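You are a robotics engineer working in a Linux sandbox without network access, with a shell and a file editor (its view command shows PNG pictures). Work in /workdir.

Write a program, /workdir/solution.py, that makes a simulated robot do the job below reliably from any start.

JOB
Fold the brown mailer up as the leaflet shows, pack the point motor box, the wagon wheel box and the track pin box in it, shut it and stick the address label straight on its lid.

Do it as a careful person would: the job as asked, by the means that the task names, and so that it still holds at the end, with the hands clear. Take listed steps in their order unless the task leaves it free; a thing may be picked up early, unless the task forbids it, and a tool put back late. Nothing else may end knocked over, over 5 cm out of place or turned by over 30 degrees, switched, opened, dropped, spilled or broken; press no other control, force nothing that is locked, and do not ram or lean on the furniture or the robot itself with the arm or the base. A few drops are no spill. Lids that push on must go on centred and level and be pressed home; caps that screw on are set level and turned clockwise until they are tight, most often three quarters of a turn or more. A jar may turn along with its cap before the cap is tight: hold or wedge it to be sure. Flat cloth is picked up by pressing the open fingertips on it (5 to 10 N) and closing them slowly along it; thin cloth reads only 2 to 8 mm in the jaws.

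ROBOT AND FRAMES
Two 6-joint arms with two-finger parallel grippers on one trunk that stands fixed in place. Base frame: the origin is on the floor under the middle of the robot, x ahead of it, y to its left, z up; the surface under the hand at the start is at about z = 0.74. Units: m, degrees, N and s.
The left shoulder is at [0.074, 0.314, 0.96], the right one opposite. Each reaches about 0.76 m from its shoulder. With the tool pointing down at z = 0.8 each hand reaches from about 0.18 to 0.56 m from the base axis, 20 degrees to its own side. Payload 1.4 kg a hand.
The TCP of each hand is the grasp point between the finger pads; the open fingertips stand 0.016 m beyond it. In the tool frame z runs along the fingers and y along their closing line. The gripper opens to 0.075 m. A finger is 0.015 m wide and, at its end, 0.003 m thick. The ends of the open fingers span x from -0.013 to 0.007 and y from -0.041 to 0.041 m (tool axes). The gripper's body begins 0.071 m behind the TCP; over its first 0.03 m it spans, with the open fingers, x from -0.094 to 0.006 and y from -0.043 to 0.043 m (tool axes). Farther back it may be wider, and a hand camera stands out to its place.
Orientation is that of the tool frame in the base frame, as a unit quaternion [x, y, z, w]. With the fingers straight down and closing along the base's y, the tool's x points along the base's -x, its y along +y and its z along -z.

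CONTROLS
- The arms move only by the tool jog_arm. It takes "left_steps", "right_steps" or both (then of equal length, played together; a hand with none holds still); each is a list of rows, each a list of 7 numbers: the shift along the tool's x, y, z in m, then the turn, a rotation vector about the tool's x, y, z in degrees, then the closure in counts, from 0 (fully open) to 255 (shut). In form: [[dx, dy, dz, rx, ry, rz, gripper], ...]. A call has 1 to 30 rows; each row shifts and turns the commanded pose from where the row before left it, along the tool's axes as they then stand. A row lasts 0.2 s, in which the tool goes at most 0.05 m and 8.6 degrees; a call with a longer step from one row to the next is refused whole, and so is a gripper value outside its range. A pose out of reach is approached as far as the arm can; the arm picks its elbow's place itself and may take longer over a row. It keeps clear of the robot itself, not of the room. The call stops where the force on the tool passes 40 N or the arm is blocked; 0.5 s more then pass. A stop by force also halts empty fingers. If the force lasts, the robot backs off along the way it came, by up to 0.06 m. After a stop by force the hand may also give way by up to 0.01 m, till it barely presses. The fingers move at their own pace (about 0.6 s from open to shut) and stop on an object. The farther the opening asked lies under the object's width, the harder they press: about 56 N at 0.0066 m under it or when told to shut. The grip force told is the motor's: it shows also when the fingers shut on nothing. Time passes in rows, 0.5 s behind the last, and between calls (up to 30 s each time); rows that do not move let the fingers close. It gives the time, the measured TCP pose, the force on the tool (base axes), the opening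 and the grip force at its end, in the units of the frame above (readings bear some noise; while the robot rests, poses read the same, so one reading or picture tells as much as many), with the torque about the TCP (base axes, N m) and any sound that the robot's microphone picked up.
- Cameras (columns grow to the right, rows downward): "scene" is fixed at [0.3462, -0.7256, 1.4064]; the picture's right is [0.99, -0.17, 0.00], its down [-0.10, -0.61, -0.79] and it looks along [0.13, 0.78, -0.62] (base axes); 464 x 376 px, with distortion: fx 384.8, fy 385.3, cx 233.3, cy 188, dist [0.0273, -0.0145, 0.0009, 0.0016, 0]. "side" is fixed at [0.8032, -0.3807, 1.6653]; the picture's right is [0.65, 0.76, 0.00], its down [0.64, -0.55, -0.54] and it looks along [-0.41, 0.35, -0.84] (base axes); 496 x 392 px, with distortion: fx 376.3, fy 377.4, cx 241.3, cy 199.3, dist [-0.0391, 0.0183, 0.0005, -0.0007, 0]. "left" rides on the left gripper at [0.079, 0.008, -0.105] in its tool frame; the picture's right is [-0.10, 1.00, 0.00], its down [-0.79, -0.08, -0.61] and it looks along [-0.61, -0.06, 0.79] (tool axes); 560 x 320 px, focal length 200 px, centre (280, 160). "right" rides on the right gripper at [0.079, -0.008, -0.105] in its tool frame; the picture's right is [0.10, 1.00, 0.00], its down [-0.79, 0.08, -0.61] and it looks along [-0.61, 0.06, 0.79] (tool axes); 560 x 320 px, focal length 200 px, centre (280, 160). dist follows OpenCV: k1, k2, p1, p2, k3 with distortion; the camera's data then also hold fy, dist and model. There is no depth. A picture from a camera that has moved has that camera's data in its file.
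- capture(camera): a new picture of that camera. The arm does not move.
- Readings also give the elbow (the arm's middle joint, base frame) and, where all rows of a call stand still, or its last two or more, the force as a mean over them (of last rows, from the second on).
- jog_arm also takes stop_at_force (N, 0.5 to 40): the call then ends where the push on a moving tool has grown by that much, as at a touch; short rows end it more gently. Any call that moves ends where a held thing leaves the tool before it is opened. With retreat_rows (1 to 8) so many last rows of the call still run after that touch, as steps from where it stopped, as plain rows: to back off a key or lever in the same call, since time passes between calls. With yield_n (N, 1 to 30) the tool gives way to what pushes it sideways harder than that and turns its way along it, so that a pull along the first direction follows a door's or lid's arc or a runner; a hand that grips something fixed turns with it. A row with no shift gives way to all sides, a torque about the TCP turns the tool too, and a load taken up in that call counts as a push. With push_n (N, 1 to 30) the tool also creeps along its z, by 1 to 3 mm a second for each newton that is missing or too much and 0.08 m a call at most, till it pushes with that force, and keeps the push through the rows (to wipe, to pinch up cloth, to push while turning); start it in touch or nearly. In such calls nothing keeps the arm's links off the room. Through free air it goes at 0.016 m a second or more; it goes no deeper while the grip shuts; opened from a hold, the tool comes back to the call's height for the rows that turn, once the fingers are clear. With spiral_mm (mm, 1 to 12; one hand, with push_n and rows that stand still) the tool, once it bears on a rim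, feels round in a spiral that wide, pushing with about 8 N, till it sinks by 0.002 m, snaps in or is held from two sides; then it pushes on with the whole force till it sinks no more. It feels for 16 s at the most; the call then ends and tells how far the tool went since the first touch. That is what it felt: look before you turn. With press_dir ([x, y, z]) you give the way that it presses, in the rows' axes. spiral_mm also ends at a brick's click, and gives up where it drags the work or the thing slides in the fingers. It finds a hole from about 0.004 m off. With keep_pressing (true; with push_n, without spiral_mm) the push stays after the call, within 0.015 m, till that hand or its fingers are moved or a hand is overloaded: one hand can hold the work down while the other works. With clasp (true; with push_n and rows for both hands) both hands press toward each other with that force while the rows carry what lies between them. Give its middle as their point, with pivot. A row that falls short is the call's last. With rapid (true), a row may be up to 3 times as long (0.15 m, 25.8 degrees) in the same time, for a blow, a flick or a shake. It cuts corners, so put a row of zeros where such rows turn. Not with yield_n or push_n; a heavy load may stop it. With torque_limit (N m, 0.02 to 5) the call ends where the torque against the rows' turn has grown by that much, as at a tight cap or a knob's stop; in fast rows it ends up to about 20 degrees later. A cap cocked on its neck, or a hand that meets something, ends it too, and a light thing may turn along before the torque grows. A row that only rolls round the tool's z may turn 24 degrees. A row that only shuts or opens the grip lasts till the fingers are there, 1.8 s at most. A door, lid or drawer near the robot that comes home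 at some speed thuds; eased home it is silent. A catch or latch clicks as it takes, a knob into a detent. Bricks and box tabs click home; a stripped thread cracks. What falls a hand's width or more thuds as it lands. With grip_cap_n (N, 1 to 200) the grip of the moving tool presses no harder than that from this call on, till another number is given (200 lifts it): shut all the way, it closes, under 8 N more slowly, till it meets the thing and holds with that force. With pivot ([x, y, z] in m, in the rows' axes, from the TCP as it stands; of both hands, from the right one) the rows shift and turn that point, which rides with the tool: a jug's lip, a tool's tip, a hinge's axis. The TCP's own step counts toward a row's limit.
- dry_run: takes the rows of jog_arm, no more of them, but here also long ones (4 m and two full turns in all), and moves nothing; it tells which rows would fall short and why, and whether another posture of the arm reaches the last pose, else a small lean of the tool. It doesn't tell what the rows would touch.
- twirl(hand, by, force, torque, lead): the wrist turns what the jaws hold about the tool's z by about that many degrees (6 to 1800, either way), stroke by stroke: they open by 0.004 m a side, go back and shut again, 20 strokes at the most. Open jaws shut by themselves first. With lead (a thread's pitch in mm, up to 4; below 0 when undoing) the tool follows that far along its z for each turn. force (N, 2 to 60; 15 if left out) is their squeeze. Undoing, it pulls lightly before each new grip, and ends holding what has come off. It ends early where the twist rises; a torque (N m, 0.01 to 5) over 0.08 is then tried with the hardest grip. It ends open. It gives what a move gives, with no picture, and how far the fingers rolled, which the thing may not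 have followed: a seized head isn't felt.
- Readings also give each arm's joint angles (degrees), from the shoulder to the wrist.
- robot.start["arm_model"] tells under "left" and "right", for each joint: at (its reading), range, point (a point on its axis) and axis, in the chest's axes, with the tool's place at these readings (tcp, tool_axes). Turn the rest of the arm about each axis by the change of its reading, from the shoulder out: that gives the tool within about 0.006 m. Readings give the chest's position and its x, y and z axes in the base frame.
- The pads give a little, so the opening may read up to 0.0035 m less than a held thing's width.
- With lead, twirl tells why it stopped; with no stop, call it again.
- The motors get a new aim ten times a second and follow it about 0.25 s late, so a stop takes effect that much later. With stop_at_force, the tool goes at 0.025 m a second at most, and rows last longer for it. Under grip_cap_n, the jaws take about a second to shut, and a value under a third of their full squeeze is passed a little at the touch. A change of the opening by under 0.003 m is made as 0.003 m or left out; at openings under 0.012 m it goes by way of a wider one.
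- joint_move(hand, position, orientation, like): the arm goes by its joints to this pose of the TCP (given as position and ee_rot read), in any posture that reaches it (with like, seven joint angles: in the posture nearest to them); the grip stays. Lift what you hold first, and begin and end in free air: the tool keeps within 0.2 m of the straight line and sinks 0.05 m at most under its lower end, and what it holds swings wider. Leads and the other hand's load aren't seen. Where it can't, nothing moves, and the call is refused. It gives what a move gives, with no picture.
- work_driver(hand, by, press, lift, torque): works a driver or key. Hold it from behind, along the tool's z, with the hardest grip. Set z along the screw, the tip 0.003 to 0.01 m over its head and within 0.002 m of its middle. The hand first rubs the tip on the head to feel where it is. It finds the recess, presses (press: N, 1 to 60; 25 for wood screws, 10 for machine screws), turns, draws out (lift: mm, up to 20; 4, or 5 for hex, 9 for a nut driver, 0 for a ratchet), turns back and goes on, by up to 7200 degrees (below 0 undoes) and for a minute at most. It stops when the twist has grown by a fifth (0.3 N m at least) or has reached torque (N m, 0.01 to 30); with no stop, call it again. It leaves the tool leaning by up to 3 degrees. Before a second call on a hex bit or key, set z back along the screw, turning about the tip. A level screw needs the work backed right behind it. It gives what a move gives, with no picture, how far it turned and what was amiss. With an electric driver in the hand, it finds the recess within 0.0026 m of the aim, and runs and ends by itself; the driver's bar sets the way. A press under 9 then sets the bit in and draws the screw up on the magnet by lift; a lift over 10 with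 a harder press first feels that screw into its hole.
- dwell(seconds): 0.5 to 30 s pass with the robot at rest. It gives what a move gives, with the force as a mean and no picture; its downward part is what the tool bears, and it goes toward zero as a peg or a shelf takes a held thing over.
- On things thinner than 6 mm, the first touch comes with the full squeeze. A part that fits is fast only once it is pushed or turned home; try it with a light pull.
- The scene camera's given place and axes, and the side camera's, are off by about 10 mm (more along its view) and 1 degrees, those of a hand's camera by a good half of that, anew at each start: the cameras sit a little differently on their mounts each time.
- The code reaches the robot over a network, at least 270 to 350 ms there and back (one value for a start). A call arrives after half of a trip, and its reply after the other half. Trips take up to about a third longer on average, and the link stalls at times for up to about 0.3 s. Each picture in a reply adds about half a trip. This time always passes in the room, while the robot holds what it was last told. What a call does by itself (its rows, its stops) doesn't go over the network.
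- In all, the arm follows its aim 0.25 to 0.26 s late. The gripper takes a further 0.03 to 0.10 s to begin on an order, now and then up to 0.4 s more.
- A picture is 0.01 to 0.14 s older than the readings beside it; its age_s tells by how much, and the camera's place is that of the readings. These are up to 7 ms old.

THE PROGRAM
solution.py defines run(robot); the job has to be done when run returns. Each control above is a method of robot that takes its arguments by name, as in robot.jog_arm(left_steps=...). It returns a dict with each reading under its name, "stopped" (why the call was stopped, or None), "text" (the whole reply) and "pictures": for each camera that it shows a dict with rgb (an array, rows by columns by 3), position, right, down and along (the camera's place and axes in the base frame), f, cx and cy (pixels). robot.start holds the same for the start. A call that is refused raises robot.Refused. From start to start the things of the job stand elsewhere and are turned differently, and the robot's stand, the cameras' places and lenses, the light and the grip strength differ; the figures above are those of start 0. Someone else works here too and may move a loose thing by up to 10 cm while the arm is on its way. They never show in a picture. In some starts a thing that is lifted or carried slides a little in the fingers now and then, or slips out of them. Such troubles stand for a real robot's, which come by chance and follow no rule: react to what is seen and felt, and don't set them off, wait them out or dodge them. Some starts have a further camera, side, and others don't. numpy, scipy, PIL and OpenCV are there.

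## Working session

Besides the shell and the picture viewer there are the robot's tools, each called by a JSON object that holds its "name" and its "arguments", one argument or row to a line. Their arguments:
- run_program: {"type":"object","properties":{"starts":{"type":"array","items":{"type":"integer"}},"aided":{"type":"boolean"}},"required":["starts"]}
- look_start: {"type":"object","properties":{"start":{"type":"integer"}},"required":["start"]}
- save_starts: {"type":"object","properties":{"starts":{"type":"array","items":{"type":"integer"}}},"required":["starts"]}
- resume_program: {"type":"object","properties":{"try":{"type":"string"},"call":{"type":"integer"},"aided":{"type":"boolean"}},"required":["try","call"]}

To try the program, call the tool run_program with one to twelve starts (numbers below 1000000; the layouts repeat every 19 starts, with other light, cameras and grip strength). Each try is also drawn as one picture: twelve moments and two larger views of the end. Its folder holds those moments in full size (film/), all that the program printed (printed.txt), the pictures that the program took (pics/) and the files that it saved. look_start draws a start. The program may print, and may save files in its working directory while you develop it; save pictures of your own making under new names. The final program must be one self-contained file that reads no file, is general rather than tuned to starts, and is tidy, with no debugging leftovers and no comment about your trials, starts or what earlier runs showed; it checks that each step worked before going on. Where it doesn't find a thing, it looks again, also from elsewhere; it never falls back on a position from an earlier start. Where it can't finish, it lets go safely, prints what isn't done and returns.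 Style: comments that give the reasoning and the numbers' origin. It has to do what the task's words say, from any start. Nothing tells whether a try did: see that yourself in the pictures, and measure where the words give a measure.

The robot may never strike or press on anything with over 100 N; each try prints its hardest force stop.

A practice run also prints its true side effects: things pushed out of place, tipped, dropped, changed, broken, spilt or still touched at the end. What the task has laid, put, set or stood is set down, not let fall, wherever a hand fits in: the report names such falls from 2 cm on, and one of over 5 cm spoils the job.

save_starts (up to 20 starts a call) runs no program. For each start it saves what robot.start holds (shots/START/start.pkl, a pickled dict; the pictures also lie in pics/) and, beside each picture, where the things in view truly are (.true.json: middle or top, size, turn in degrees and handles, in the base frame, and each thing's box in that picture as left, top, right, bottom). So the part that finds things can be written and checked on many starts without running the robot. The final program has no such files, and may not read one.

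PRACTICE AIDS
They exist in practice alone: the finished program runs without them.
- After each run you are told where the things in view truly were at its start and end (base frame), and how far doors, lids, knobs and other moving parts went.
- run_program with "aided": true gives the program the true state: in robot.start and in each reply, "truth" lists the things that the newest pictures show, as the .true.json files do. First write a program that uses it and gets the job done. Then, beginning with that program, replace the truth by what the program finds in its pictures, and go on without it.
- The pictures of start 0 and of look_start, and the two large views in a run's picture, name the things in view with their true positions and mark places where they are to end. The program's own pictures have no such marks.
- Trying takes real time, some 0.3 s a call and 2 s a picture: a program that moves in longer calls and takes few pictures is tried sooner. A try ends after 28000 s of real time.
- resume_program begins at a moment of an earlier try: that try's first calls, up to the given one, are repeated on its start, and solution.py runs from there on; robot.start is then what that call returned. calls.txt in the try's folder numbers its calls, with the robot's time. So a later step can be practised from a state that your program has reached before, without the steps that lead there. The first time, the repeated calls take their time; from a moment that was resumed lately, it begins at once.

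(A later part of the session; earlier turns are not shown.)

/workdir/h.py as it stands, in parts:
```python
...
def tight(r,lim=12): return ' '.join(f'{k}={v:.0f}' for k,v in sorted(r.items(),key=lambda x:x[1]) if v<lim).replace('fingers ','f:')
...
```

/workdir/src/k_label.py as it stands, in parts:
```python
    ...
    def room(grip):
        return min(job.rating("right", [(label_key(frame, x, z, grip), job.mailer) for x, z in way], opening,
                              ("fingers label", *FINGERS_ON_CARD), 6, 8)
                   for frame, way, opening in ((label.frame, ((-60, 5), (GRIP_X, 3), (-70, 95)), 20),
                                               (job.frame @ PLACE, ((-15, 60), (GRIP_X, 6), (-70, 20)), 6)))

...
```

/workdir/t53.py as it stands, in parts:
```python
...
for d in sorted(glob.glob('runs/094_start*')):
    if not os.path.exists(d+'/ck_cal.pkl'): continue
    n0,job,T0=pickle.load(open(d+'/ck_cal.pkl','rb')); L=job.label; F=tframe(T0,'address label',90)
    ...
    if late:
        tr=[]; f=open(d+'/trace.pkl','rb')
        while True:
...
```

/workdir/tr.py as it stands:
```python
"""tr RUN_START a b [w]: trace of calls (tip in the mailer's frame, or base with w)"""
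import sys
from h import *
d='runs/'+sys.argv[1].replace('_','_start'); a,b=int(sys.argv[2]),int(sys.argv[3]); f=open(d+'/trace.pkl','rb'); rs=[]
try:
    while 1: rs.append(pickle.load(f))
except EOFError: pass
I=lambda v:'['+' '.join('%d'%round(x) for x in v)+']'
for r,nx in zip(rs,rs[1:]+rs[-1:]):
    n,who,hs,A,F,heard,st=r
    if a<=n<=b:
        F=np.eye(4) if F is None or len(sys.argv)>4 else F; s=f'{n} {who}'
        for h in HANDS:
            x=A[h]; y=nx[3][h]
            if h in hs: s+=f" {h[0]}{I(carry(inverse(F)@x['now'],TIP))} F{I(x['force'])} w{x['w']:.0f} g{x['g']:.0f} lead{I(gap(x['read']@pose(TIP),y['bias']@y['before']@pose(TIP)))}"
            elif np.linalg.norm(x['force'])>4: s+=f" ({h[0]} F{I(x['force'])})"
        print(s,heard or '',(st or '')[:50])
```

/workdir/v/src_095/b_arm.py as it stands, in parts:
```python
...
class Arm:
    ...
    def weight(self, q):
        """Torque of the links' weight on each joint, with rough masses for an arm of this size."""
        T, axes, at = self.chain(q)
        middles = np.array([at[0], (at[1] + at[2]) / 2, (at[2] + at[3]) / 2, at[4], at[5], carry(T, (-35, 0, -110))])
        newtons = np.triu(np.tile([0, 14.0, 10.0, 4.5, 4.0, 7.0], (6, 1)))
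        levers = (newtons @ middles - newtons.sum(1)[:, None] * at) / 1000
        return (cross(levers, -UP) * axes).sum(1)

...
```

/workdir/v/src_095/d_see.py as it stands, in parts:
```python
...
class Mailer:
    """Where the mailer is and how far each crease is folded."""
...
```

```bash
cd /workdir; cat src/g_tray.py
```

```text
# ---------------------------------------------------------------- folding the tray

FINGERS_ON_CARD = tuple("fingers " + name for name in PANELS)


def shift_mailer(job, choose, move):
    """Bring the mailer to the place that `choose` picks, by the given way of moving it."""
    def check():
        job.see()
        return np.linalg.norm(gap(job.frame, choose()) * (1, 1, 1, 1, 1, 3)) < 9

    if choose() is not job.frame:
        job.insist("moving the mailer", lambda: move(job, choose()), check)


def slide(job, goal):
    """Move the blank by fingertips pressed on its side walls, which still lie flat.

    A fingertip grips card only a little better than card grips the table. So one hand drives and
    presses hard; the other is only a light pivot, for as long as the blank has to turn.
    """
    spots = {hand: (0, 128 * k, 0) for hand, k in SIDE.items()}
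    pivot, driver = sorted(HANDS, key=lambda h: np.linalg.norm(carry(goal, spots[h]) - carry(job.frame, spots[h])))
    rig, arm = job.rig, job.arms[driver]

    def turned():
        return about(carry(job.frame, spots[pivot]), UP, gap(job.frame, goal)[5]) @ job.frame

    def press(hand, force, frames):
        k = SIDE[hand]
        keys = [tool((x, k * 128, 0), (forward, -12 * k), -facing * k)
                for x, forward, facing in product((0, 20, -20, 40), (12, 0, -10, 25), (0, 40, 80, 110))]
        mailers = [Mailer(frame, job.angles) for frame in frames]
        key = job.feasible(hand, [(T, [(raised(m.frame @ T, 16), m) for m in mailers]) for T in keys], 0)
        job.approach(hand, lambda: raised(job.frame @ key, 16), 0)
        job.busy.add(hand)
        rig.touch(hand, raised(job.frame @ key, CARD + 1), force=force)

    def drive(target):
        """The soft wrist trails by up to 30 mm and digs in or eases off as it does: hence short, watched steps."""
        for _ in range(10):
            tip = carry(arm.now(), TIP)
            on_card = carry(inverse(job.frame), tip)
            way = carry(target(), on_card) - tip
            if np.linalg.norm(way) < 4 or not covers(driver + " outer", on_card[None, :2], 3)[0]:
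                return
            share = min(1, 28 / np.linalg.norm(way))
            step = share * way + np.clip((arm.force[2] - 14) / 3, -2.5, 5) * UP
            stopped = rig.go(driver, pose(step) @ arm.true(arm.aim_q), speed=50, slack=20, may_stop=True)
            job.mailer = Mailer(between(job.frame, target(), 0.7 * share), job.angles)
            job.see()
            if stopped:
                return

    turning = abs(gap(job.frame, goal)[5]) > 1.5
    if turning:
        press(pivot, 5, [job.frame])
    press(driver, 14, [job.frame, turned(), goal, pose(30 * unit(goal[:3, 3] - turned()[:3, 3])) @ goal])   # the command leads the hand
    if turning:
        drive(turned)
        job.lift(pivot)
    drive(lambda: goal)
    job.lift(driver)


class Flap:
    """A panel that is raised off the table: a frame on its crease, the side (y) that it lies to, and its width."""

    def __init__(self, job, name, hand, x, y, yaw, side, width):
        self.job, self.name, self.hand, self.side, self.width = job, name, hand, side, width
        self.on_mailer = level(x, y, yaw, 0)

    @property
    def crease(self):
        return self.job.frame @ self.on_mailer

    def key(self, out, z, lean, pitch, on):
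        """The hand across the crease, leaning outward, with its point `on` so far out and up."""
        return self.crease @ fork((0, self.side * out, z), -self.side * lean, pitch, 0, on)


def nip(job, flap):
    """Give a flat flap its first few degrees.

    No finger gets under card that lies on the table. So one fingertip stands hard on the crease,
    the other is squeezed against the cut edge, and the hand rocks about the first.
    """
    rig, hand, k, r, top = job.rig, flap.hand, flap.side, flap.width, 31.0
    arm, opening = job.arms[hand], min(r + 3, OPEN)
    outer, inner = TIP + (0, k * opening / 2, 0), TIP - (0, k * (opening / 2 + 1.5), 0)
    pitch = job.feasible(hand, [(p, [(flap.key(r, 2, a, p, outer), job.mailer) for a in (6, -top)]) for p in (0, 7, 14)],
                         int(opening), FINGERS_ON_CARD, spare=25)
    edge = np.array([np.interp(pitch, (0, 3), (0, 5)), 0, 0])       # pitched, the tip stands on its corner

    job.approach(hand, lambda: flap.key(r + 6, 12, 6, pitch, outer), opening)
    rig.touch(hand, flap.key(r + 6, 0, 6, pitch, outer + edge), outer + edge)
    rig.go(hand, flap.key(r + 6, 0.5, 6, pitch, outer + edge), flap.key(r - 1.5, 0.5, 6, pitch, outer + edge), speed=20, on=outer)
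    stance = flap.key(r - 1, 0, np.degrees(CARD / opening), pitch, outer + edge)
    rig.go(hand, arm.pressing(stance, -8 * UP, TIP), arm.pressing(stance, -24 * UP, 0.8 * inner + 0.2 * outer), speed=25)
    for less in (6, 9, 12, 15):     # beyond about 8 N the inner tip would slip
        rig.grasp(hand, opening - less)
        if arm.squeeze > 4.5:
            break

    def rocked(angle):
        T = about(carry(stance, inner), flap.crease[:3, 0], k * angle) @ stance
        return arm.pressing(T, -np.interp(angle, (0, 14), (24, 14)) * UP, inner)

    rig.go(hand, *map(rocked, np.linspace(0, top, 4)[1:]), speed=25, on=inner, slack=25, may_stop=True)
    rig.go(hand, rocked(0.4 * top), speed=25, on=inner, slack=25, may_stop=True)
    rig.grasp(hand, min(opening + 4, OPEN))
    here, away = arm.now(), k * flap.crease[:3, 1]
    rig.go(hand, here, pose(4 * away + 6 * UP) @ here, pose(6 * away + 25 * UP) @ here, speed=40, slack=25)
    job.see(hand, {flap.name: (-1, 20)}, least=2, doubt=1.2)


def fold_key(flap, angle, top, opening, lean, pitches):
    """The hand whose outer pad carries the flap at this angle, on the way from where it rests to `top`."""
    r = flap.width
    depth = np.clip((r * sind(flap.job.angles[flap.name]) - 1) / cosd(lean), 6, 14)
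    # At first the flap's edge rests on the pad; once the flap is steeper than the finger, the tip bears on its face.
    steep = angle > 90 - lean
    out = r - np.interp(angle, (90 - lean, 110 - lean), (depth, max(depth, 13))) if steep else r
    return flap.key(out * cosd(angle) + CARD / 2 * sind(angle), out * sind(angle) + CARD / 2 * (1 - cosd(angle)),
                    np.interp(angle, (90 - lean, max(top, 100)), (lean, 0)), np.interp(angle, (15, 85), pitches),
                    TIP + (0, flap.side * opening / 2, 0 if steep else -depth))


def fold(job, flap, top, spots, opening, force, pitches=(0, 0)):
    """Get a finger under a flap that stands off the table, and bend it over to `top`; the other hand holds the blank down."""
    rig, hand, k, arm = job.rig, flap.hand, flap.side, job.arms[flap.hand]
    pad, rest = TIP + (0, k * opening / 2, 0), job.angles[flap.name]
    angles = np.linspace(max(rest, np.degrees(5.8 / flap.width)), top, 2 + int((top - rest) / 14))

    def outside(lean, out, up):
        return pose(k * out * flap.crease[:3, 1] + up * UP) @ fold_key(flap, angles[0], top, opening, lean, pitches)

    def pushed(angle, force):
        """Low down, 1.5 N more keep the pad against the edge, which it lifts by friction."""
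        push = (0, -k * (force * sind(angle) + 1.5 * cosd(angle) * (angle < 60)), force * cosd(angle))
        return arm.pressing(key(angle), flap.crease[:3, :3] @ push, pad)

    def key(angle):
        return fold_key(flap, angle, top, opening, lean, pitches)

    pitches = job.feasible(hand, [(p, [(fold_key(flap, top, top, opening, 28, p), job.mailer.folded({flap.name: top}))])
                                  for p in np.add.outer((0, 8, 16), pitches)], opening, FINGERS_ON_CARD)
    lean = job.feasible(hand, [(a, [(outside(a, 14, 0), job.mailer)]) for a in (28, 24, 20, 15)], opening, FINGERS_ON_CARD)
    job.hold(other_hand(hand), spots, 23, [key(a) for a in angles[::-3]], [{flap.name: a} for a in angles[::-3]])
    job.approach(hand, lambda: outside(lean, 14, 12), opening)
    rig.skim(hand, outside(lean, 10, 0))
    rig.go(hand, outside(lean, -1.5, 0), speed=50, on=pad)
    rig.go(hand, *(pushed(a, force * min(1, 0.5 + (a - rest) / 60)) for a in angles[1:]), speed=60, on=pad)
    if top > 130:       # now a degree is a mm, so the blank's slip and the wrist's give are taken out
        job.expect({flap.name: top - 8})
        job.see(other_hand(hand))
        for _ in range(3):
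            rig.go(hand, pose(carry(key(top), pad) - carry(arm.now(), pad)) @ arm.true(arm.aim_q), speed=30, on=pad)
    rig.go(hand, *(pushed(a, 0) for a in np.linspace(top, kept(top) - 15, 5)), speed=80, on=pad)
    job.expect({flap.name: kept(top)})
    rig.go(hand, pose(5 * k * flap.crease[:3, 1] + 40 * UP) @ arm.true(arm.aim_q), slack=20)
    job.lift(other_hand(hand))


def kept(peak):
    """The angle that this card keeps after a crease has been bent to `peak`; the rest springs back."""
    return 0.6 * (peak - 12)


def stand_up(job, flap, wanted, least, others=(), **how):
    """Nip and overbend a flat flap until it stands by itself at about the wanted angle."""
    name, tops = flap.name, [10 + wanted / 0.6]

    def act():
        if job.angles[name] < 4:
            nip(job, flap)
        if job.angles[name] > wanted - 25:     # it has fallen short; it must not go too far either
            tops.append(min(tops[-1] + min((wanted - job.angles[name]) / 0.6, 7), 172))
        if job.angles[name] >= 4:
            fold(job, flap, tops[-1], **how)

    def check():
        job.see(flap.hand, {name: (0, 106), **dict.fromkeys(others, (-50, 6))}, least=3 if others else 2, doubt=2.5)
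        return job.angles[name] >= least

    job.insist(f"folding the {name} panel", act, check, 6)


def ear_flap(job, hand):
    return Flap(job, hand + " back ear", hand, 87, SIDE[hand] * EAR_Y, 0, SIDE[hand], 52.1)


def ear_key(job, back, pitch, at=(95, 36)):
    """The right hand on the upright right back ear, by which the back wall is turned."""
    ear = unfold({"back": back, "right back ear": 90})["right back ear"]
    return job.frame @ fork(carry(ear, (at[0], -EAR_Y - at[1], CARD / 2)), 0, pitch, 0, (3, 0, 7))


def stroke(job, peak, at=(95, 36), pitches=range(55, 20, -3)):
    """Pinch the ear and pitch the hand with it: the grip is rigid, so the wall turns and the floor stays down.

    The wall gets as near to `peak` as the hand's pitch allows. Returns the poses by the wall's angle, and that angle.
    """
    rig, start = job.rig, job.angles["back"]

    def pitch(angle, choices):
        options = [(p, [(withdrawn(ear_key(job, angle, p, at), d), job.mailer.folded({"back": angle})) for d in (0, 10)]) for p in choices]
        return job.feasible("right", options, 10, ("fingers right back ear", "fingers back", "fingers right outer"), 5, 0)

    last = pitch(peak, pitches)
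    first = pitch(start, np.arange(max(last - peak + start, -24), last + 4, 3))
    peak = min(peak, start + last - first)

    def key(angle):
        return ear_key(job, angle, first + angle - start, at)

    job.approach("right", lambda: withdrawn(key(start), 35), 22, ranges={"back": (start - 6, start + 6)} if start else {})
    start = job.angles["back"]
    rig.go("right", key(start))
    rig.settle("right")
    rig.pinch("right", 0.8, 4.5)
    job.busy.add("right")
    rig.go("right", *(raised(key(a), -1) for a in np.linspace(start, peak, 8)[1:]), speed=50)
    job.expect({"back": peak})
    return key, peak


def raise_back(job):
    """Bend the back wall until it rests at over 33 degrees: less, and the lid's weight would tip the blank."""
    peaks = [0]

    def act():
        if job.angles["back"] > 20 and job.frame[0, 3] < 325:      # the raised lid now clears the leaflet
            shift_mailer(job, lambda: job.station((345, 0, 0), (10, 50, 7)), slide)
        job.park("left")        # the lid's wing swings up through where that hand has been holding
        key, peak = stroke(job, 97)
        peaks.append(peak)
        rest = 24 + 0.48 * (peak - 59)      # less than card keeps, for the lid hangs on it
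        job.rig.go("right", *(raised(key(a), -1) for a in np.linspace(peak, rest, 5)[1:]), speed=50)
        job.expect({"back": rest})
        job.release("right", 16, 35)

    def check():
        job.see("right", {"back": (0, 48)}, least=2, doubt=1)
        return job.angles["back"] > (33 if peaks[-1] > 94 else 38)

    job.insist("raising the back wall", act, check, 6)


def raise_front(job):
    """First up, with the floor held down close to the crease; then over, with the holding hand out of the wall's way."""
    hand = "left" if job.frame[1, 3] > -5 else "right"
    k, how = SIDE[hand], {"opening": 30, "force": 4, "pitches": (10, 40)}
    stand_up(job, Flap(job, "front", hand, -HALF_X, 35 * k, -90 * k, -k, 72.6), 55, 35,
             spots=[(x, -k * y) for y in (35, 50) for x in (-15, -5, 5)], **how)
    stand_up(job, Flap(job, "front", hand, -HALF_X, -20 * k, -90 * k, -k, 72.6), 88.5, 86.5, [h + " front ear" for h in HANDS],
             spots=[(x, -k * y) for y in (110, 130) for x in (25, 10, 40)], **how)


def front_ear_key(job, hand, angle, out=37.0):
    """From above on a front ear, with the camera toward its crease, so that the last joint turns it."""
    k = SIDE[hand]
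    ear = job.mailer.folded({hand + " front ear": angle}).panel(hand + " front ear")
    return ear @ astride((-HALF_X - 47, k * (EAR_Y + out), CARD / 2), (1, 0, 0), (0, -k, 0))


def turn_front_ear(job, hand):
    rig, name, k = job.rig, hand + " front ear", SIDE[hand]

    def key(angle):
        return front_ear_key(job, hand, angle)

    def act():
        # The wrist does not turn as far back as the ear stands, so the closing jaws first gather the ear in.
        options = [(a, [(key(a), job.mailer)]) for a in max(job.angles[name], 0) + np.arange(0, 45, 4)]
        first, top = 4 + job.feasible(hand, options, 12, FINGERS_ON_CARD), 162

        def over():
            return pose(carry(front_ear_key(job, hand, job.angles[name], 34), TIP) - carry(key(first), TIP)) @ key(first)

        if other_hand(hand) not in job.busy:
            job.hold(other_hand(hand), [(0, -k * 130), (-15, -k * 150)], 16, [key(a) for a in (first, 60, 110, 140, top)],
                     [{}, {"back": 90}])
        job.approach(hand, lambda: withdrawn(over(), 45), 50, ranges={name: (job.angles[name] - 20, job.angles[name] + 20)}, doubt=4)
        rig.go(hand, over(), (key(first), 12), speed=50)
        rig.pinch(hand, 0.8, 4.5)
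        rig.go(hand, *map(key, np.linspace(first, top, 13)[1:]))
        rig.wait(1)
        rig.go(hand, *map(key, np.linspace(top, 90, 7)[1:]))
        job.expect({name: 90})
        job.release(hand)

    def check():
        job.see(hand, {"front": (76, 100), name: (-50, 110)}, least=2)
        return job.angles[name] > 82

    job.insist(f"turning the {name} in", act, check)


def take_front(job, hand, goal, y=24, pitches=(0, 15, 30, -15)):
    """Pinch the upright front wall, in a way that reaches to the goal as well; returns the hand's pose on the mailer."""
    k, ends = SIDE[hand], (job.mailer, Mailer(goal, job.angles))
    keys = [unfold(job.angles)["front"] @ astride((-HALF_X - 48, y * k, CARD / 2), (cosd(p), -k * sind(p), 0), (0, k, 0)) for p in pitches]
    key = job.feasible(hand, [(T, [(withdrawn(m.frame @ T, d), m) for m in ends for d in (0, 45)]) for T in keys], 48, FINGERS_ON_CARD)
    job.lift(*job.busy)
    job.see()
    if job.tipped:
        job.hold(other_hand(hand), [(20, -k * 140)], 10, [job.frame @ key])
    job.approach(hand, lambda: withdrawn(job.frame @ key, 45), 48)     # wide, for the wall may lean by 20 degrees
    job.rig.go(hand, job.frame @ key)
    job.rig.pinch(hand, 0.8, 4.5)
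    job.lift(*job.busy)
    job.busy.add(hand)
    return key


def drag(job, goal):
    """Move the mailer by its front wall; the other hand needs its side wall flat, to press a tipped blank down."""
    hand = HANDS[int(job.frame[1, 3] + goal[1, 3] < -60 and job.angles["left outer"] < 10)]
    key = take_front(job, hand, goal)
    carry_along(job, hand, lambda: job.frame @ key, goal)
    job.release(hand, 36)


def carry_along(job, hand, key, goal):
    """Take the mailer by a wall to the goal, 3 mm off the table: dragged under the arm's weight, the wall would bend."""
    keys, start = [], job.frame
    for t in (0, 0.25, 0.5, 0.75, 1):
        job.mailer = Mailer(between(start, goal, t), job.angles)
        keys.append(raised(key(), 3))
    job.rig.go(hand, *keys, speed=70)
    job.rig.settle(hand, 1.5)
    job.rig.go(hand, key(), speed=25)


def fold_ends(job):
    """Front and back walls up and the four ears in."""
    nips = [(ear_flap(job, hand).key(58, 0, 28, 0, TIP + (0, k * 27, 0)), 55) for hand, k in SIDE.items()]
    nips = [(inverse(job.frame) @ T, w) for T, w in nips]
    shift_mailer(job, lambda: job.station((345, 0, 0), (18, 40, 7), hands=nips), slide)
    for hand, k in SIDE.items():
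        stand_up(job, ear_flap(job, hand), 90, 82, spots=[(90, -k * 45), (40, -k * 50), (30, -k * 125)], opening=50, force=2)
    B_MARK(job, "ears")
    raise_back(job)
    shift_mailer(job, lambda: job.station((430, 0, 0), (12, 45, 7), [{"back": 33}], front=138), slide)
    B_MARK(job, "back")
    raise_front(job)
    B_MARK(job, "front")
    shift_mailer(job, lambda: side_station(job, "left", -10), drag)
    turn_front_ear(job, "left")
    job.lift("right")
    turn_front_ear(job, "right")    # the left hand stays, for now the blank would tip
    B_MARK(job, "twisted")
```

```bash
cd /workdir; ./lg 095_62 ears last 70 | cut -c1-170; python3 tr.py 095_62 203 245 | cut -c1-150
```

```text
CHECK ears 203 368s cpu22 [339 -0] 1
 LAG 205 right [29 13 -4 4 -8 0] [-3 -2 -1] [25 69 37 74 83 21]
 NOTE 210 right hand out of reach, appro row 2 (row 2: joint 4 at its end (1 is at the shoulder); short by 0.02 m and 5.0
 NOTE 211 right hand out of reach, appro row 1 (row 1: joint 4 at its end (1 is at the shoulder); short by 0.007 m and 3.
 NOTE 212 right hand out of reach, appro row 1 (row 1: joint 4 at its end (1 is at the shoulder); short by 0.017 m and 5.
 NOTE 214 right hand out of reach, appro row 1 (row 1: joint 4 at its end (1 is at the shoulder); short by 0.007 m and 0.
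[223] check 4v 0.65/620 moved[-35.1 -17.4 -0.4] e[-6 2 0] TILT14 back=-0/14
 bias 9 right [25 8 -46 7 -15 -0] [-0 -1 -1]
 LAG 224 right [17 9 -8 2 -5 0] [-4 -1 -1] [24 66 47 77 81 20]
[228] approach 4v 0.54/484 e[-5 1 -0] TILT14 back=-1/14
 NOTE 230 right hand out of reach, appro row 1 (row 1: joint 4 at its end (1 is at the shoulder); short by 0.004 m and 1.
 NOTE 231 right hand out of reach, appro row 1 (row 1: joint 4 at its end (1 is at the shoulder); short by 0.02 m and 5.0
 NOTE 232 right hand out of reach, appro row 1 (row 1: joint 4 at its end (1 is at the shoulder); short by 0.016 m and 5.
 NOTE 238 right hand out of reach, appro row 15 (row 15: the arm would meet the robot's body; short by 0.005 m and 3.0 de
[243] check 2v 0.62/275 moved[16.7 3.1 -0.4] e[-14 2 1] TILT25 back=-1/25
 bias 9 right [36 13 -39 4 -3 0] [-1 -1 -1]
 LAG 244 right [25 8 -3 2 -7 -0] [-4 -2 -0] [23 67 43 76 83 20]
[248] approach 4v 0.41/380 moved[5.7 1.8 -0.8] e[-8 3 -0] TILT25 back=-1/25
 NOTE 250 right hand out of reach, appro row 2 (row 2: joint 4 at its end (1 is at the shoulder); short by 0.017 m and 4.
 NOTE 251 right hand out of reach, appro row 1 (row 1: joint 4 at its end (1 is at the shoulder); short by 0.021 m and 6.
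 NOTE 252 right hand out of reach, appro row 1 (row 1: joint 4 at its end (1 is at the shoulder); short by 0.017 m and 5.
[263] check 2v 0.64/226 moved[-23.6 -11.6 -2.7] e[3 4 -2] back=26/22
 bias 9 right [28 11 -39 6 -14 -0] [1 0 -0]
[319] check 1v 0.78/192 e[-3 2 -0] 
[344] check 1v 0.79/182 e[-3 1 -1] 
 LAG 346 right [20 11 -3 3 -6 0] [-3 -0 -0] [26 65 41 76 83 22]
[350] approach LOST {}
 !! raising the back wall: the mailer is not to be seen in the shape expected
 bias 9 right [45 23 -4 5 -11 -0] [-1 -0 -2]
 NOTE 353 right hand out of reach, appro row 3 (row 3: joint 4 at its end (1 is at the shoulder); short by 0.023 m and 2.
 bias 9 right [274 337 -67 9 12 -39] [0 -0 -2]
 NOTE 354 right hand out of reach, appro row 2 (row 2: joint 4 at its end (1 is at the shoulder); short by 0.022 m and 2.
[356] check 2v 0.67/256 moved[0.9 4.2 0.2] e[-7 6 -0] TILT23 back=0/23
 bias 9 right [258 262 -45 5 13 -35] [1 1 -1]
 LAG 357 right [-46 -1 7 1 6 1] [1 -0 -0] [27 61 52 78 81 22]
[361] approach 4v 0.51/462 e[-7 7 -0] TILT23 back=-0/23
 NOTE 366 right hand out of reach, appro row 1 (row 1: joint 4 at its end (1 is at the shoulder); short by 0.008 m and 3.
 NOTE 367 right hand out of reach, appro row 1 (row 1: joint 4 at its end (1 is at the shoulder); short by 0.009 m and 3.
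[376] check 4v 0.64/613 moved[-57.5 -21.5 -1.3] e[-7 2 0] TILT21 back=-0/21
 bias 9 right [-51 -5 5 1 6 0] [-0 -0 -2]
[381] approach 4v 0.55/489 e[-5 3 0] TILT21 back=-1/21
 NOTE 385 right hand out of reach, appro row 1 (row 1: joint 4 at its end (1 is at the shoulder); short by 0.008 m and 2.
[396] check 2v 0.64/259 moved[-10.3 2.5 -1 ] e[-10 4 -1] TILT24 back=-0/24
lib.Defeat: raising the back wall

204 travel:129 park:158 l[-68 472 208] F[0 0 -1] w0 g42 lead[4 -1 2 0 -1 -1]  
205 travel:129 approach:164 r[130 -78 52] F[-3 -2 -1] w22 g0 lead[-31 -14 5 -4 8 0]  
209 approach:170 stroke:219 r[140 -74 48] F[-4 -2 -1] w22 g0 lead[-41 -19 8 -4 10 0]  
210 settle:380 approach:171 r[131 -78 46] F[0 0 -2] w22 g0 lead[-70 -33 27 -8 17 0]  
211 settle:380 approach:171 r[118 -84 50] F[0 0 -2] w22 g0 lead[-84 -38 46 -10 22 0]  
212 settle:380 approach:171 r[113 -86 51] F[1 0 -1] w22 g0 lead[-93 -42 62 -12 27 0]  
213 stroke:221 raise_back:238 r[83 -95 29] F[0 1 -1] w22 g0 lead[-92 -41 75 -12 26 0]  
214 settle:380 stroke:222 r[87 -92 29] F[-6 -3 0] w22 g0 lead[-88 -39 70 -12 26 0]  
215 grasp:383 pinch:387 r[86 -91 29] F[1 -1 2] w2 g55 lead[-88 -40 70 -13 26 0]  
216 stroke:225 raise_back:238 r[5 -104 79] F[1 1 1] w2 g55 lead[-30 -16 56 -8 14 1]  
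217 raise_back:241 insist:274 r[38 -106 71] F[-2 -1 -2] w2 g56 lead[-39 -16 47 -7 16 0]  
218 grasp:383 release:236 r[38 -106 72] F[-1 0 0] w16 g0 lead[-39 -16 47 -7 16 0]  
219 release:237 raise_back:243 r[37 -104 104] F[0 -1 -1] w16 g0 lead[0 0 0 0 0 0]  
224 travel:129 approach:164 r[123 -82 50] F[-4 -1 -1] w22 g0 lead[-19 -10 8 -2 5 0]  
229 approach:170 stroke:219 r[128 -79 49] F[-4 -1 0] w22 g0 lead[-25 -12 9 -3 6 0]  
230 settle:380 approach:171 r[126 -82 47] F[0 0 -2] w22 g0 lead[-45 -22 24 -5 12 0]  
231 settle:380 approach:171 r[121 -84 50] F[-4 -2 -1] w22 g0 lead[-60 -28 38 -7 17 0]  
232 settle:380 approach:171 r[117 -86 51] F[-2 0 -2] w22 g0 lead[-69 -31 50 -9 21 0]  
233 stroke:221 raise_back:238 r[72 -99 40] F[0 1 -1] w22 g0 lead[-55 -24 53 -7 17 0]  
234 settle:380 stroke:222 r[83 -92 36] F[-3 -1 1] w22 g0 lead[-49 -23 39 -7 14 0]  
235 settle:380 stroke:222 r[88 -91 33] F[-3 -2 0] w22 g0 lead[-47 -23 33 -6 13 0]  
236 settle:380 stroke:222 r[82 -95 34] F[2 1 0] w22 g0 lead[-37 -17 28 -5 11 0]  
237 grasp:383 pinch:387 r[81 -95 34] F[0 0 0] w2 g55 lead[-36 -17 28 -5 11 0]  
238 stroke:225 raise_back:238 r[30 -95 48] F[2 1 1] w2 g55 lead[-35 -15 40 -4 2 0]  
239 raise_back:241 insist:274 r[74 -89 46] F[-2 -1 1] w2 g55 lead[-39 -18 35 -4 3 0]  
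240 grasp:383 release:236 r[74 -90 46] F[0 0 0] w16 g0 lead[-39 -17 35 -4 3 0]  
241 release:237 raise_back:243 r[66 -90 77] F[-1 -1 -1] w16 g0 lead[0 0 0 0 0 0]  
244 travel:129 approach:164 r[129 -82 54] F[-4 -2 0] w22 g0 lead[-26 -9 4 -2 7 0]  
```

```bash
cd /workdir; sed -n 1,94p src/b_arm.py; cat > t54.py <<'E'
from h import *
import sys
d='runs/'+sys.argv[1].replace('_','_start'); a,b=int(sys.argv[2]),int(sys.argv[3]); h=sys.argv[4]; f=open(d+'/trace.pkl','rb'); n0,job,T0=pickle.load(open(d+'/ck_cal.pkl','rb')); arm=job.arms[h]
print(arm.errors)
while True:
    try: r=pickle.load(f)
    except EOFError: break
    if a<=r[0]<=b and h in r[2]:
        x=r[3][h]; arm.trim=x['trim']; job.mailer=Mailer(r[4],job.angles)
        print(r[0],r[1][:22],x['q'],x['force'].round(),gap(x['read'],x['before']).round(),tight(job.room(h,x['q'],x['w']),25)[:70])
E
python3 t54.py 095_62 205 216 right
```

```text
# ---------------------------------------------------------------- the arms

JOINTS = [0, 1, 3, 4, 5, 6]         # the third of the seven readings is no joint
TIP = np.array([3.0, 0.0, 16.0])    # middle of the shut fingertips' end, in the tool frame
OPEN = 75.0

# A finger as its own camera sees it (x, thickness, z): tip, kink and shoulder on the straight
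# edge that faces the camera, then two points of the sloping edge behind.
FINGER = np.array([[7.7, 1.6, 10.6], [7.7, 6.3, -15.5], [7.6, 23.9, -57.5], [-1.7, -1.1, 13.6], [-36.8, 0.4, -26.1]])

# What the readings leave out, six numbers each: joint offsets, sag per N m of weight, shift and
# turn of the arm's foot, shift and turn of the camera's mount. The spreads follow the task's text.
ERROR_SPREAD = np.array([1.5, 1.5, 1.5, 1.5, 1.5, 1.5, 0.01, 0.1, 0.2, 1.0, 1.0, 1.0,
                         10, 10, 6, 1, 1, 1, 5, 5, 5, 0.5, 0.5, 0.5])


# Degrees that each joint lags its command per N m of load, as the force readings give it.
GIVE = np.array([0.2, 0.14, 0.15, 2.4, 2.7, 3.5])


def hand_parts(opening):
    """The hand as convex pieces in the tool frame: fingers, body, motor, camera stalk, camera."""
    parts = []
    for s in (1, -1):
        end = [(8, 0, 16), (-2, 0, 16), (8, 2, 16), (-2, 2, 16)]
        kink = [(8, 0, -13), (-27, 0, -13), (8, 6.5, -13), (-27, 4, -13)]
        root = [(8, 0, -56), (-66, 0, -56), (8, 24, -56), (-66, 20, -56)]
        foot = [(8, 0, -72), (-92, 0, -72), (8, 25, -72), (-92, 25, -72)]
        for a, b in ((end, kink), (kink, root), (root, foot)):
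            parts.append((np.array(a + b, float) + (0, opening / 2, 0)) * (1, s, 1))
    ring = [(-44 + 30 * cosd(a), 30 * sind(a), z) for a in range(0, 360, 45) for z in (-101, -200)]
    return parts + [block((-94, 8), (-45, 45), (-101, -66)), np.array(ring),
                    block((-20, 85), (-6, 6), (-122, -108)), block((70, 102), (-20, 20), (-130, -98))]


@cache
def hand_solids(opening):
    """Fingers and the rest of the hand; openings come in whole mm."""
    parts = hand_parts(opening)
    return Solid(parts[:6]), Solid(parts[6:], 12)


class Arm:
    """One arm: its kinematics as read, and the errors that turn a reading into the true pose."""

    def __init__(self, name, start):
        self.name, self.side = name, SIDE[name]
        model, chest = start["arm_model"][name], np.array(start["chest position"]) * 1000
        self.axes = unit(np.array(model["axis"])[JOINTS])
        self.points = np.array(model["point"])[JOINTS] * 1000 + chest
        self.at = np.array(model["at"], float)[JOINTS]
        self.limits = np.array(model["range"], float)[JOINTS]
        tool_axes = Rotation.from_matrix(np.array(model["tool_axes"]).T).as_matrix()
        self.tool = pose(np.array(model["tcp"]) * 1000 + chest, tool_axes)
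        self.lens = inverse(self.tool) @ View(start["pictures"][name]).told
        self.twists = np.zeros((6, 4, 4))
        self.twists[:, :3, :3] = cross(np.eye(3), self.axes[:, None])
        self.twists[:, :3, 3] = cross(self.points, self.axes)
        self.errors = np.zeros(24)
        self.trim = np.eye(4)       # what the last look or touch added; it holds near that posture only
        self.load = None            # a carried thing's solid and its pose in the tool frame
        self.take(start)
        self.command, self.aim_q = self.read, self.q
        self.bias = np.eye(4)       # by so much the robot's command differs from the one noted here
        self.grip = self.opening

    def take(self, reply):
        """Note the readings of a reply."""
        n = self.name
        self.q = np.array(reply[n + "_joint angles"], float)[JOINTS]
        self.read = pose(np.array(reply[n + "_position"]) * 1000, self.chain(self.q)[0][:3, :3])
        self.force = np.array(reply.get(n + "_mean force", reply[n + "_ft_force"]), float)
        self.opening = reply[n + "_gripper_width"] * 1000
        self.squeeze = reply[n + "_grasp_force"]

    def recount(self, command, q):
        """Count the next rows from this pose, whatever the robot has been told so far."""
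        self.bias = self.bias @ self.command @ inverse(command)
        self.command, self.aim_q = command, q

    def unbias(self):
        """Before a long move through free air, where the reading is near the command: a bias holds only where it was found."""
        sent = self.bias @ self.command
        off = np.linalg.norm(gap(sent, self.read).reshape(2, 3), axis=1)
        B_LOG("      bias", 10 - (off[0] > 9 or off[1] > 3), self.name, gap(sent, self.read).round(), self.force.round())
        self.command, self.aim_q, self.bias = sent if (off < (9, 3)).all() else self.read, self.q, np.eye(4)

    def chain(self, q):
        """Tool pose, joint axes and points on them at the joint angles q."""
        angles = (q - self.at)[:, None, None]
        T = np.eye(4) + sind(angles) * self.twists + (1 - cosd(angles)) * self.twists @ self.twists
        for k in range(1, 6):
[-0.5  1.2 -1.   6.  -0.8  1.4  0.  -0.   0.1  0.5 -0.   0.1 18.2  3.2 -5.5 -0.3 -0.5 -0.2  2.4  4.7  0.6 -0.  -0.4 -0.3]
205 travel:129 approach:16 [24.8 69.1 37.  74.1 82.9 20.8] [-3. -2. -1.] [-47. -14.  41.  20.  -8.  -1.] 
209 approach:170 stroke:21 [24.9 70.1 35.4 72.5 82.9 20.9] [-4. -2. -1.] [-38. -18.   7.  -4.  10.  -0.] 
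210 settle:380 approach:17 [24.8 69.9 36.7 73.5 82.8 20.8] [ 0.  0. -2.] [ 8.  4.  3.  1. -2. -0.] 
211 settle:380 approach:17 [24.8 68.2 39.9 74.8 82.7 21. ] [ 0. -0. -2.] [13.  6. -3.  1. -3.  0.] 
212 settle:380 approach:17 [24.7 67.8 40.9 75.1 82.7 21. ] [ 1.  0. -1.] [ 5.  2. -0.  0. -1.  0.] 
213 stroke:221 raise_back: [25.3 69.4 45.6 76.1 82.6 21.2] [-0.  1. -1.] [30.  9. 25.  3. -7. -0.] f:back=23 f:right back ear=24
214 settle:380 stroke:222 [25.5 69.7 44.7 75.8 82.8 21.3] [-6. -3. -0.] [-4. -3. -0. -0.  1. -0.] f:right back ear=23 f:back=23
215 grasp:383 pinch:387 [25.5 69.7 44.7 75.9 82.6 21.2] [ 1. -1.  2.] [ 1. -0.  0. -0. -0. -0.] f:right back ear=23 f:back=24
216 stroke:225 raise_back: [ 48.3   5.8 138.4   0.9 121.   37.2] [1. 1. 1.] [101.   6. -71.  -0.  57.   3.] stand=-12
```

```bash
cd /workdir; python3 pv.py 095_62:206r,207s,208d,220r 2 1; cat pv.py
```

```text
"""pv RUN_DIR:n1c,n2c+... [cols] [zoom]: first picture of that camera at or after each call"""
import sys
from h import *
View.__setstate__=lambda v,d:v.__dict__.update(d)
ims=[]
for spec in sys.argv[1].split('+'):
    d,ns=spec.split(':'); vs=[r[2] for r in records('runs/'+d.replace('_','_start')) if r[0]=='view']
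    for n in ns.split(','):
        cam={'s':'scene','d':'side','l':'left','r':'right'}[n[-1]]; v=next((v for v in vs if v.n>=int(n[:-1]) and v.name==cam),None) or next((v for v in vs if v.n>=int(n[:-1])),vs[-1])
        if v.rgb.ndim<3: v.rgb=cv2.imdecode(v.rgb,1)
        im=bright(v,float(sys.argv[3]) if len(sys.argv)>3 else 1); im=im[::-1,::-1].copy() if v.hand else im; cv2.putText(im,f'{d} {v.n}',(5,15),0,.5,(0,0,255),1); ims.append(im)
sheet(ims,int(sys.argv[2]) if len(sys.argv)>2 else 3)
```

```bash
cd /workdir; cat > t55.py <<'E'
from h import *
import glob
rows=[]
for d in sorted(glob.glob('runs/09[45]_start*')):
    n0,job,T0=pickle.load(open(d+'/ck_cal.pkl','rb')); f=open(d+'/trace.pkl','rb'); tr=[]
    while True:
        try: tr.append(pickle.load(f))
        except EOFError: break
    for h in HANDS:
        arm=job.arms[h]; Q=np.array([r[3][h]['q'] for r in tr]); i=Q[:,3].argmax(); w=arm.weight(Q[i])
        rows.append((arm.errors[3],d[-2:],h[0],Q[i],round(Q[i,3]+arm.errors[3],1),round(Q[i,3]+arm.errors[3]+arm.errors[9]*w[3],1),tr[i][1][:34],Q[:,3].min(),Q[:,4].min(),Q[:,4].max(),round(arm.errors[4],1)))
for r in sorted(rows,key=lambda r:r[0]): print(round(r[0],1),*r[1:])
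print(arm.limits)
E
python3 t55.py
```

```text
-4.0 47 r [ 10.3  54.1  38.4  85.5  58.5 -79.2] 81.5 81.5 travel:129 approach:164 -54.6 40.1 137.3 -1.2
-3.9 53 l [ 34.8  64.5  57.7  77.4  60.4 -55.1] 73.5 73.4 nip:111 stand_up:178 -21.8 43.1 131.1 0.7
-3.7 72 l [ 11.4  53.8  37.5  84.5  58.2 -74.1] 80.8 80.8 travel:129 approach:164 -79.6 3.3 136.5 0.7
-3.7 58 r [24.3 63.1 45.7 84.  85.9 29.6] 80.3 80.2 travel:129 approach:164 -54.8 38.6 134.7 0.3
-3.3 59 r [  9.6  51.6  42.5  83.4  57.4 -75.5] 80.1 80.1 settle:380 approach:171 -57.3 36.9 133.0 0.4
-1.9 52 l [ 11.3  55.8  34.9  84.3  55.5 -75.9] 82.4 82.5 settle:380 approach:171 -74.5 3.4 134.4 1.3
-1.9 64 l [ 12.1  55.5  35.3  83.7  57.3 -75.7] 81.8 81.9 travel:129 approach:164 -83.2 3.8 134.3 0.0
-1.9 64 r [  9.   52.6  40.3  83.5  56.7 -75.4] 81.6 81.7 settle:380 approach:171 -57.6 37.6 135.1 0.6
-1.8 48 r [22.4 67.6 38.2 83.1 84.6 24.4] 81.3 81.2 travel:129 approach:164 -27.3 42.1 127.0 0.4
-1.8 59 l [ 13.2  48.3  48.4  77.3  60.7 -72.6] 75.5 75.6 settle:380 approach:171 -82.0 7.4 141.7 -3.0
-1.7 67 r [22.7 68.  38.6 83.4 84.9 24.6] 81.7 81.7 settle:380 approach:171 -58.6 37.2 133.1 0.4
-1.6 55 r [-33.2   4.5  90.6  84.7  90.6 -33. ] 83.1 83.1 travel:129 park:158 -27.1 42.4 131.4 -2.3
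-1.6 74 r [23.6 64.1 42.9 84.1 87.  24.1] 82.5 82.5 settle:380 approach:171 -59.6 39.9 137.1 -2.3
-1.5 52 r [  8.7  53.   39.7  83.5  55.7 -76.7] 82.0 82.1 settle:380 approach:171 -59.5 36.4 132.8 1.1
-0.9 53 r [23.9 67.5 39.8 83.4 82.6 22.2] 82.5 82.4 approach:170 stroke:219 -34.3 42.3 126.6 1.7
-0.8 56 r [24.  66.6 41.4 83.5 86.3 25.2] 82.7 82.6 settle:380 approach:171 -59.3 40.2 139.1 -1.9
-0.5 72 r [24.1 63.  46.4 84.  81.9 22. ] 83.5 83.4 settle:380 approach:171 -58.9 35.1 131.9 1.6
-0.5 50 r [26.2 64.7 42.7 83.5 84.8 25.2] 83.0 82.9 settle:380 approach:171 -62.7 39.1 147.1 -1.0
-0.4 56 l [ 11.3  53.6  37.6  82.3  55.7 -79.8] 81.9 82.0 settle:380 approach:171 -82.4 3.5 133.5 1.6
-0.3 60 l [ 12.9  52.5  40.2  81.5  59.4 -75.3] 81.2 81.3 approach:170 fold_wings:33 -82.7 6.4 140.4 -1.1
0.0 44 r [  9.6  54.8  36.3  83.7  57.1 -79.8] 83.7 83.9 approach:170 fold_wings:33 -58.3 38.5 133.6 -0.4
0.2 57 l [ 12.5  54.4  36.9  83.8  57.6 -75.8] 84.0 84.1 settle:380 approach:171 -85.9 4.6 139.4 -0.7
0.2 54 r [26.1 66.4 42.9 83.6 80.8 26.4] 83.8 83.7 settle:380 approach:171 -40.4 43.9 125.8 1.5
0.3 73 r [25.7 65.1 41.7 84.  83.5 21.1] 84.3 84.3 settle:380 approach:171 -59.2 36.9 135.0 1.5
0.4 48 l [-18.4  -0.5 107.3  72.1  70.3 -83.3] 72.5 72.5 travel:129 park:158 -11.3 43.5 120.5 0.4
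0.4 67 l [ 38.2  66.2  54.6  79.3  66.1 -53.4] 79.7 79.5 nip:111 stand_up:178 -77.6 3.8 138.8 0.4
0.6 54 l [ 39.5  64.   58.3  75.5  68.4 -51.1] 76.1 75.9 nip:111 stand_up:178 -22.0 42.3 123.2 -3.0
0.6 49 r [23.4 63.2 47.  83.6 81.4 20.4] 84.2 84.1 travel:129 approach:164 -60.3 35.8 131.9 1.9
0.6 58 l [  1.8  54.9  84.7  82.6   3.5 -12.8] 83.2 83.0 settle:380 approach:171 -88.8 3.5 136.2 1.3
0.7 73 l [ 13.   52.4  40.8  80.4  60.3 -74.7] 81.1 81.2 settle:380 approach:171 -84.9 6.3 139.3 -3.0
0.9 46 l [ 34.7  67.6  50.4  77.   63.1 -54.7] 77.9 77.8 nip:111 stand_up:178 -21.6 42.5 121.6 -1.8
0.9 65 l [ 34.7  66.6  52.3  75.9  63.1 -53.9] 76.8 76.8 nip:111 stand_up:178 -36.4 31.9 119.0 -1.8
1.2 49 l [ 12.4  48.1  48.4  75.7  58.4 -74.9] 76.9 77.0 settle:380 approach:171 -86.6 6.8 139.8 -0.8
1.3 46 r [24.6 66.1 37.8 83.6 85.1 23.8] 84.9 84.8 settle:380 approach:171 -36.3 41.0 123.3 1.0
1.5 47 l [ 12.   48.7  47.5  76.9  57.4 -75.6] 78.4 78.6 settle:380 approach:171 -87.9 3.4 137.3 0.2
1.5 65 r [25.  72.  28.9 83.8 86.1 25.6] 85.3 85.3 settle:380 approach:171 -35.1 43.5 124.0 1.0
1.9 57 r [24.7 69.8 35.2 83.9 85.9 26.1] 85.8 85.8 settle:380 approach:171 -68.8 39.3 141.0 -2.0
1.9 62 l [-41.3  -1.9 107.   74.4  71.9 -95.3] 76.3 76.4 travel:129 travel:125 -9.7 43.9 116.3 -0.5
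2.0 74 l [  9.9  49.6  37.4  83.1  54.8 -75.3] 85.1 85.3 let_go:255 insist:269 -88.2 3.6 136.4 2.4
2.1 55 l [   1.2   64.8   41.8   77.    55.4 -100.5] 79.1 79.1 travel:129 approach:164 -27.4 39.2 117.3 2.2
2.5 61 l [ 13.2  53.7  38.   81.6  59.  -71.5] 84.1 84.2 travel:129 approach:164 -86.5 6.9 140.9 -2.2
2.5 51 r [22.8 66.  40.7 83.5 82.2 28.5] 86.0 86.0 settle:380 approach:171 -63.1 38.6 137.9 -1.3
2.7 60 r [26.  68.  34.6 83.2 87.2 20.7] 85.9 85.9 settle:380 approach:171 -67.3 39.0 138.5 -1.6
2.9 50 l [ 12.4  52.3  40.6  79.8  57.4 -77.8] 82.7 82.8 settle:380 approach:171 -87.2 3.3 138.8 -0.6
3.1 44 l [ 13.3  51.   42.2  77.8  58.9 -76.8] 80.9 81.1 settle:380 approach:171 -88.2 5.7 141.5 -1.7
3.4 61 r [28.7 67.8 33.8 81.7 86.7 21.1] 85.1 85.1 settle:380 approach:171 -65.7 39.1 139.4 -1.8
4.4 51 l [ -3.3  64.1  42.   79.  125.7 102.9] 83.4 83.4 settle:380 approach:171 -85.9 5.6 142.5 -2.4
6.0 62 r [24.7 62.5 61.6 78.5 81.2 21.5] 84.5 84.2 stroke:221 raise_back:238 -25.1 42.1 126.7 -0.8
[[-148.  173.]
 [ -88.  118.]
 [   2.  175.]
 [ -88.   88.]
 [   2.  178.]
 [-118.  118.]]
```

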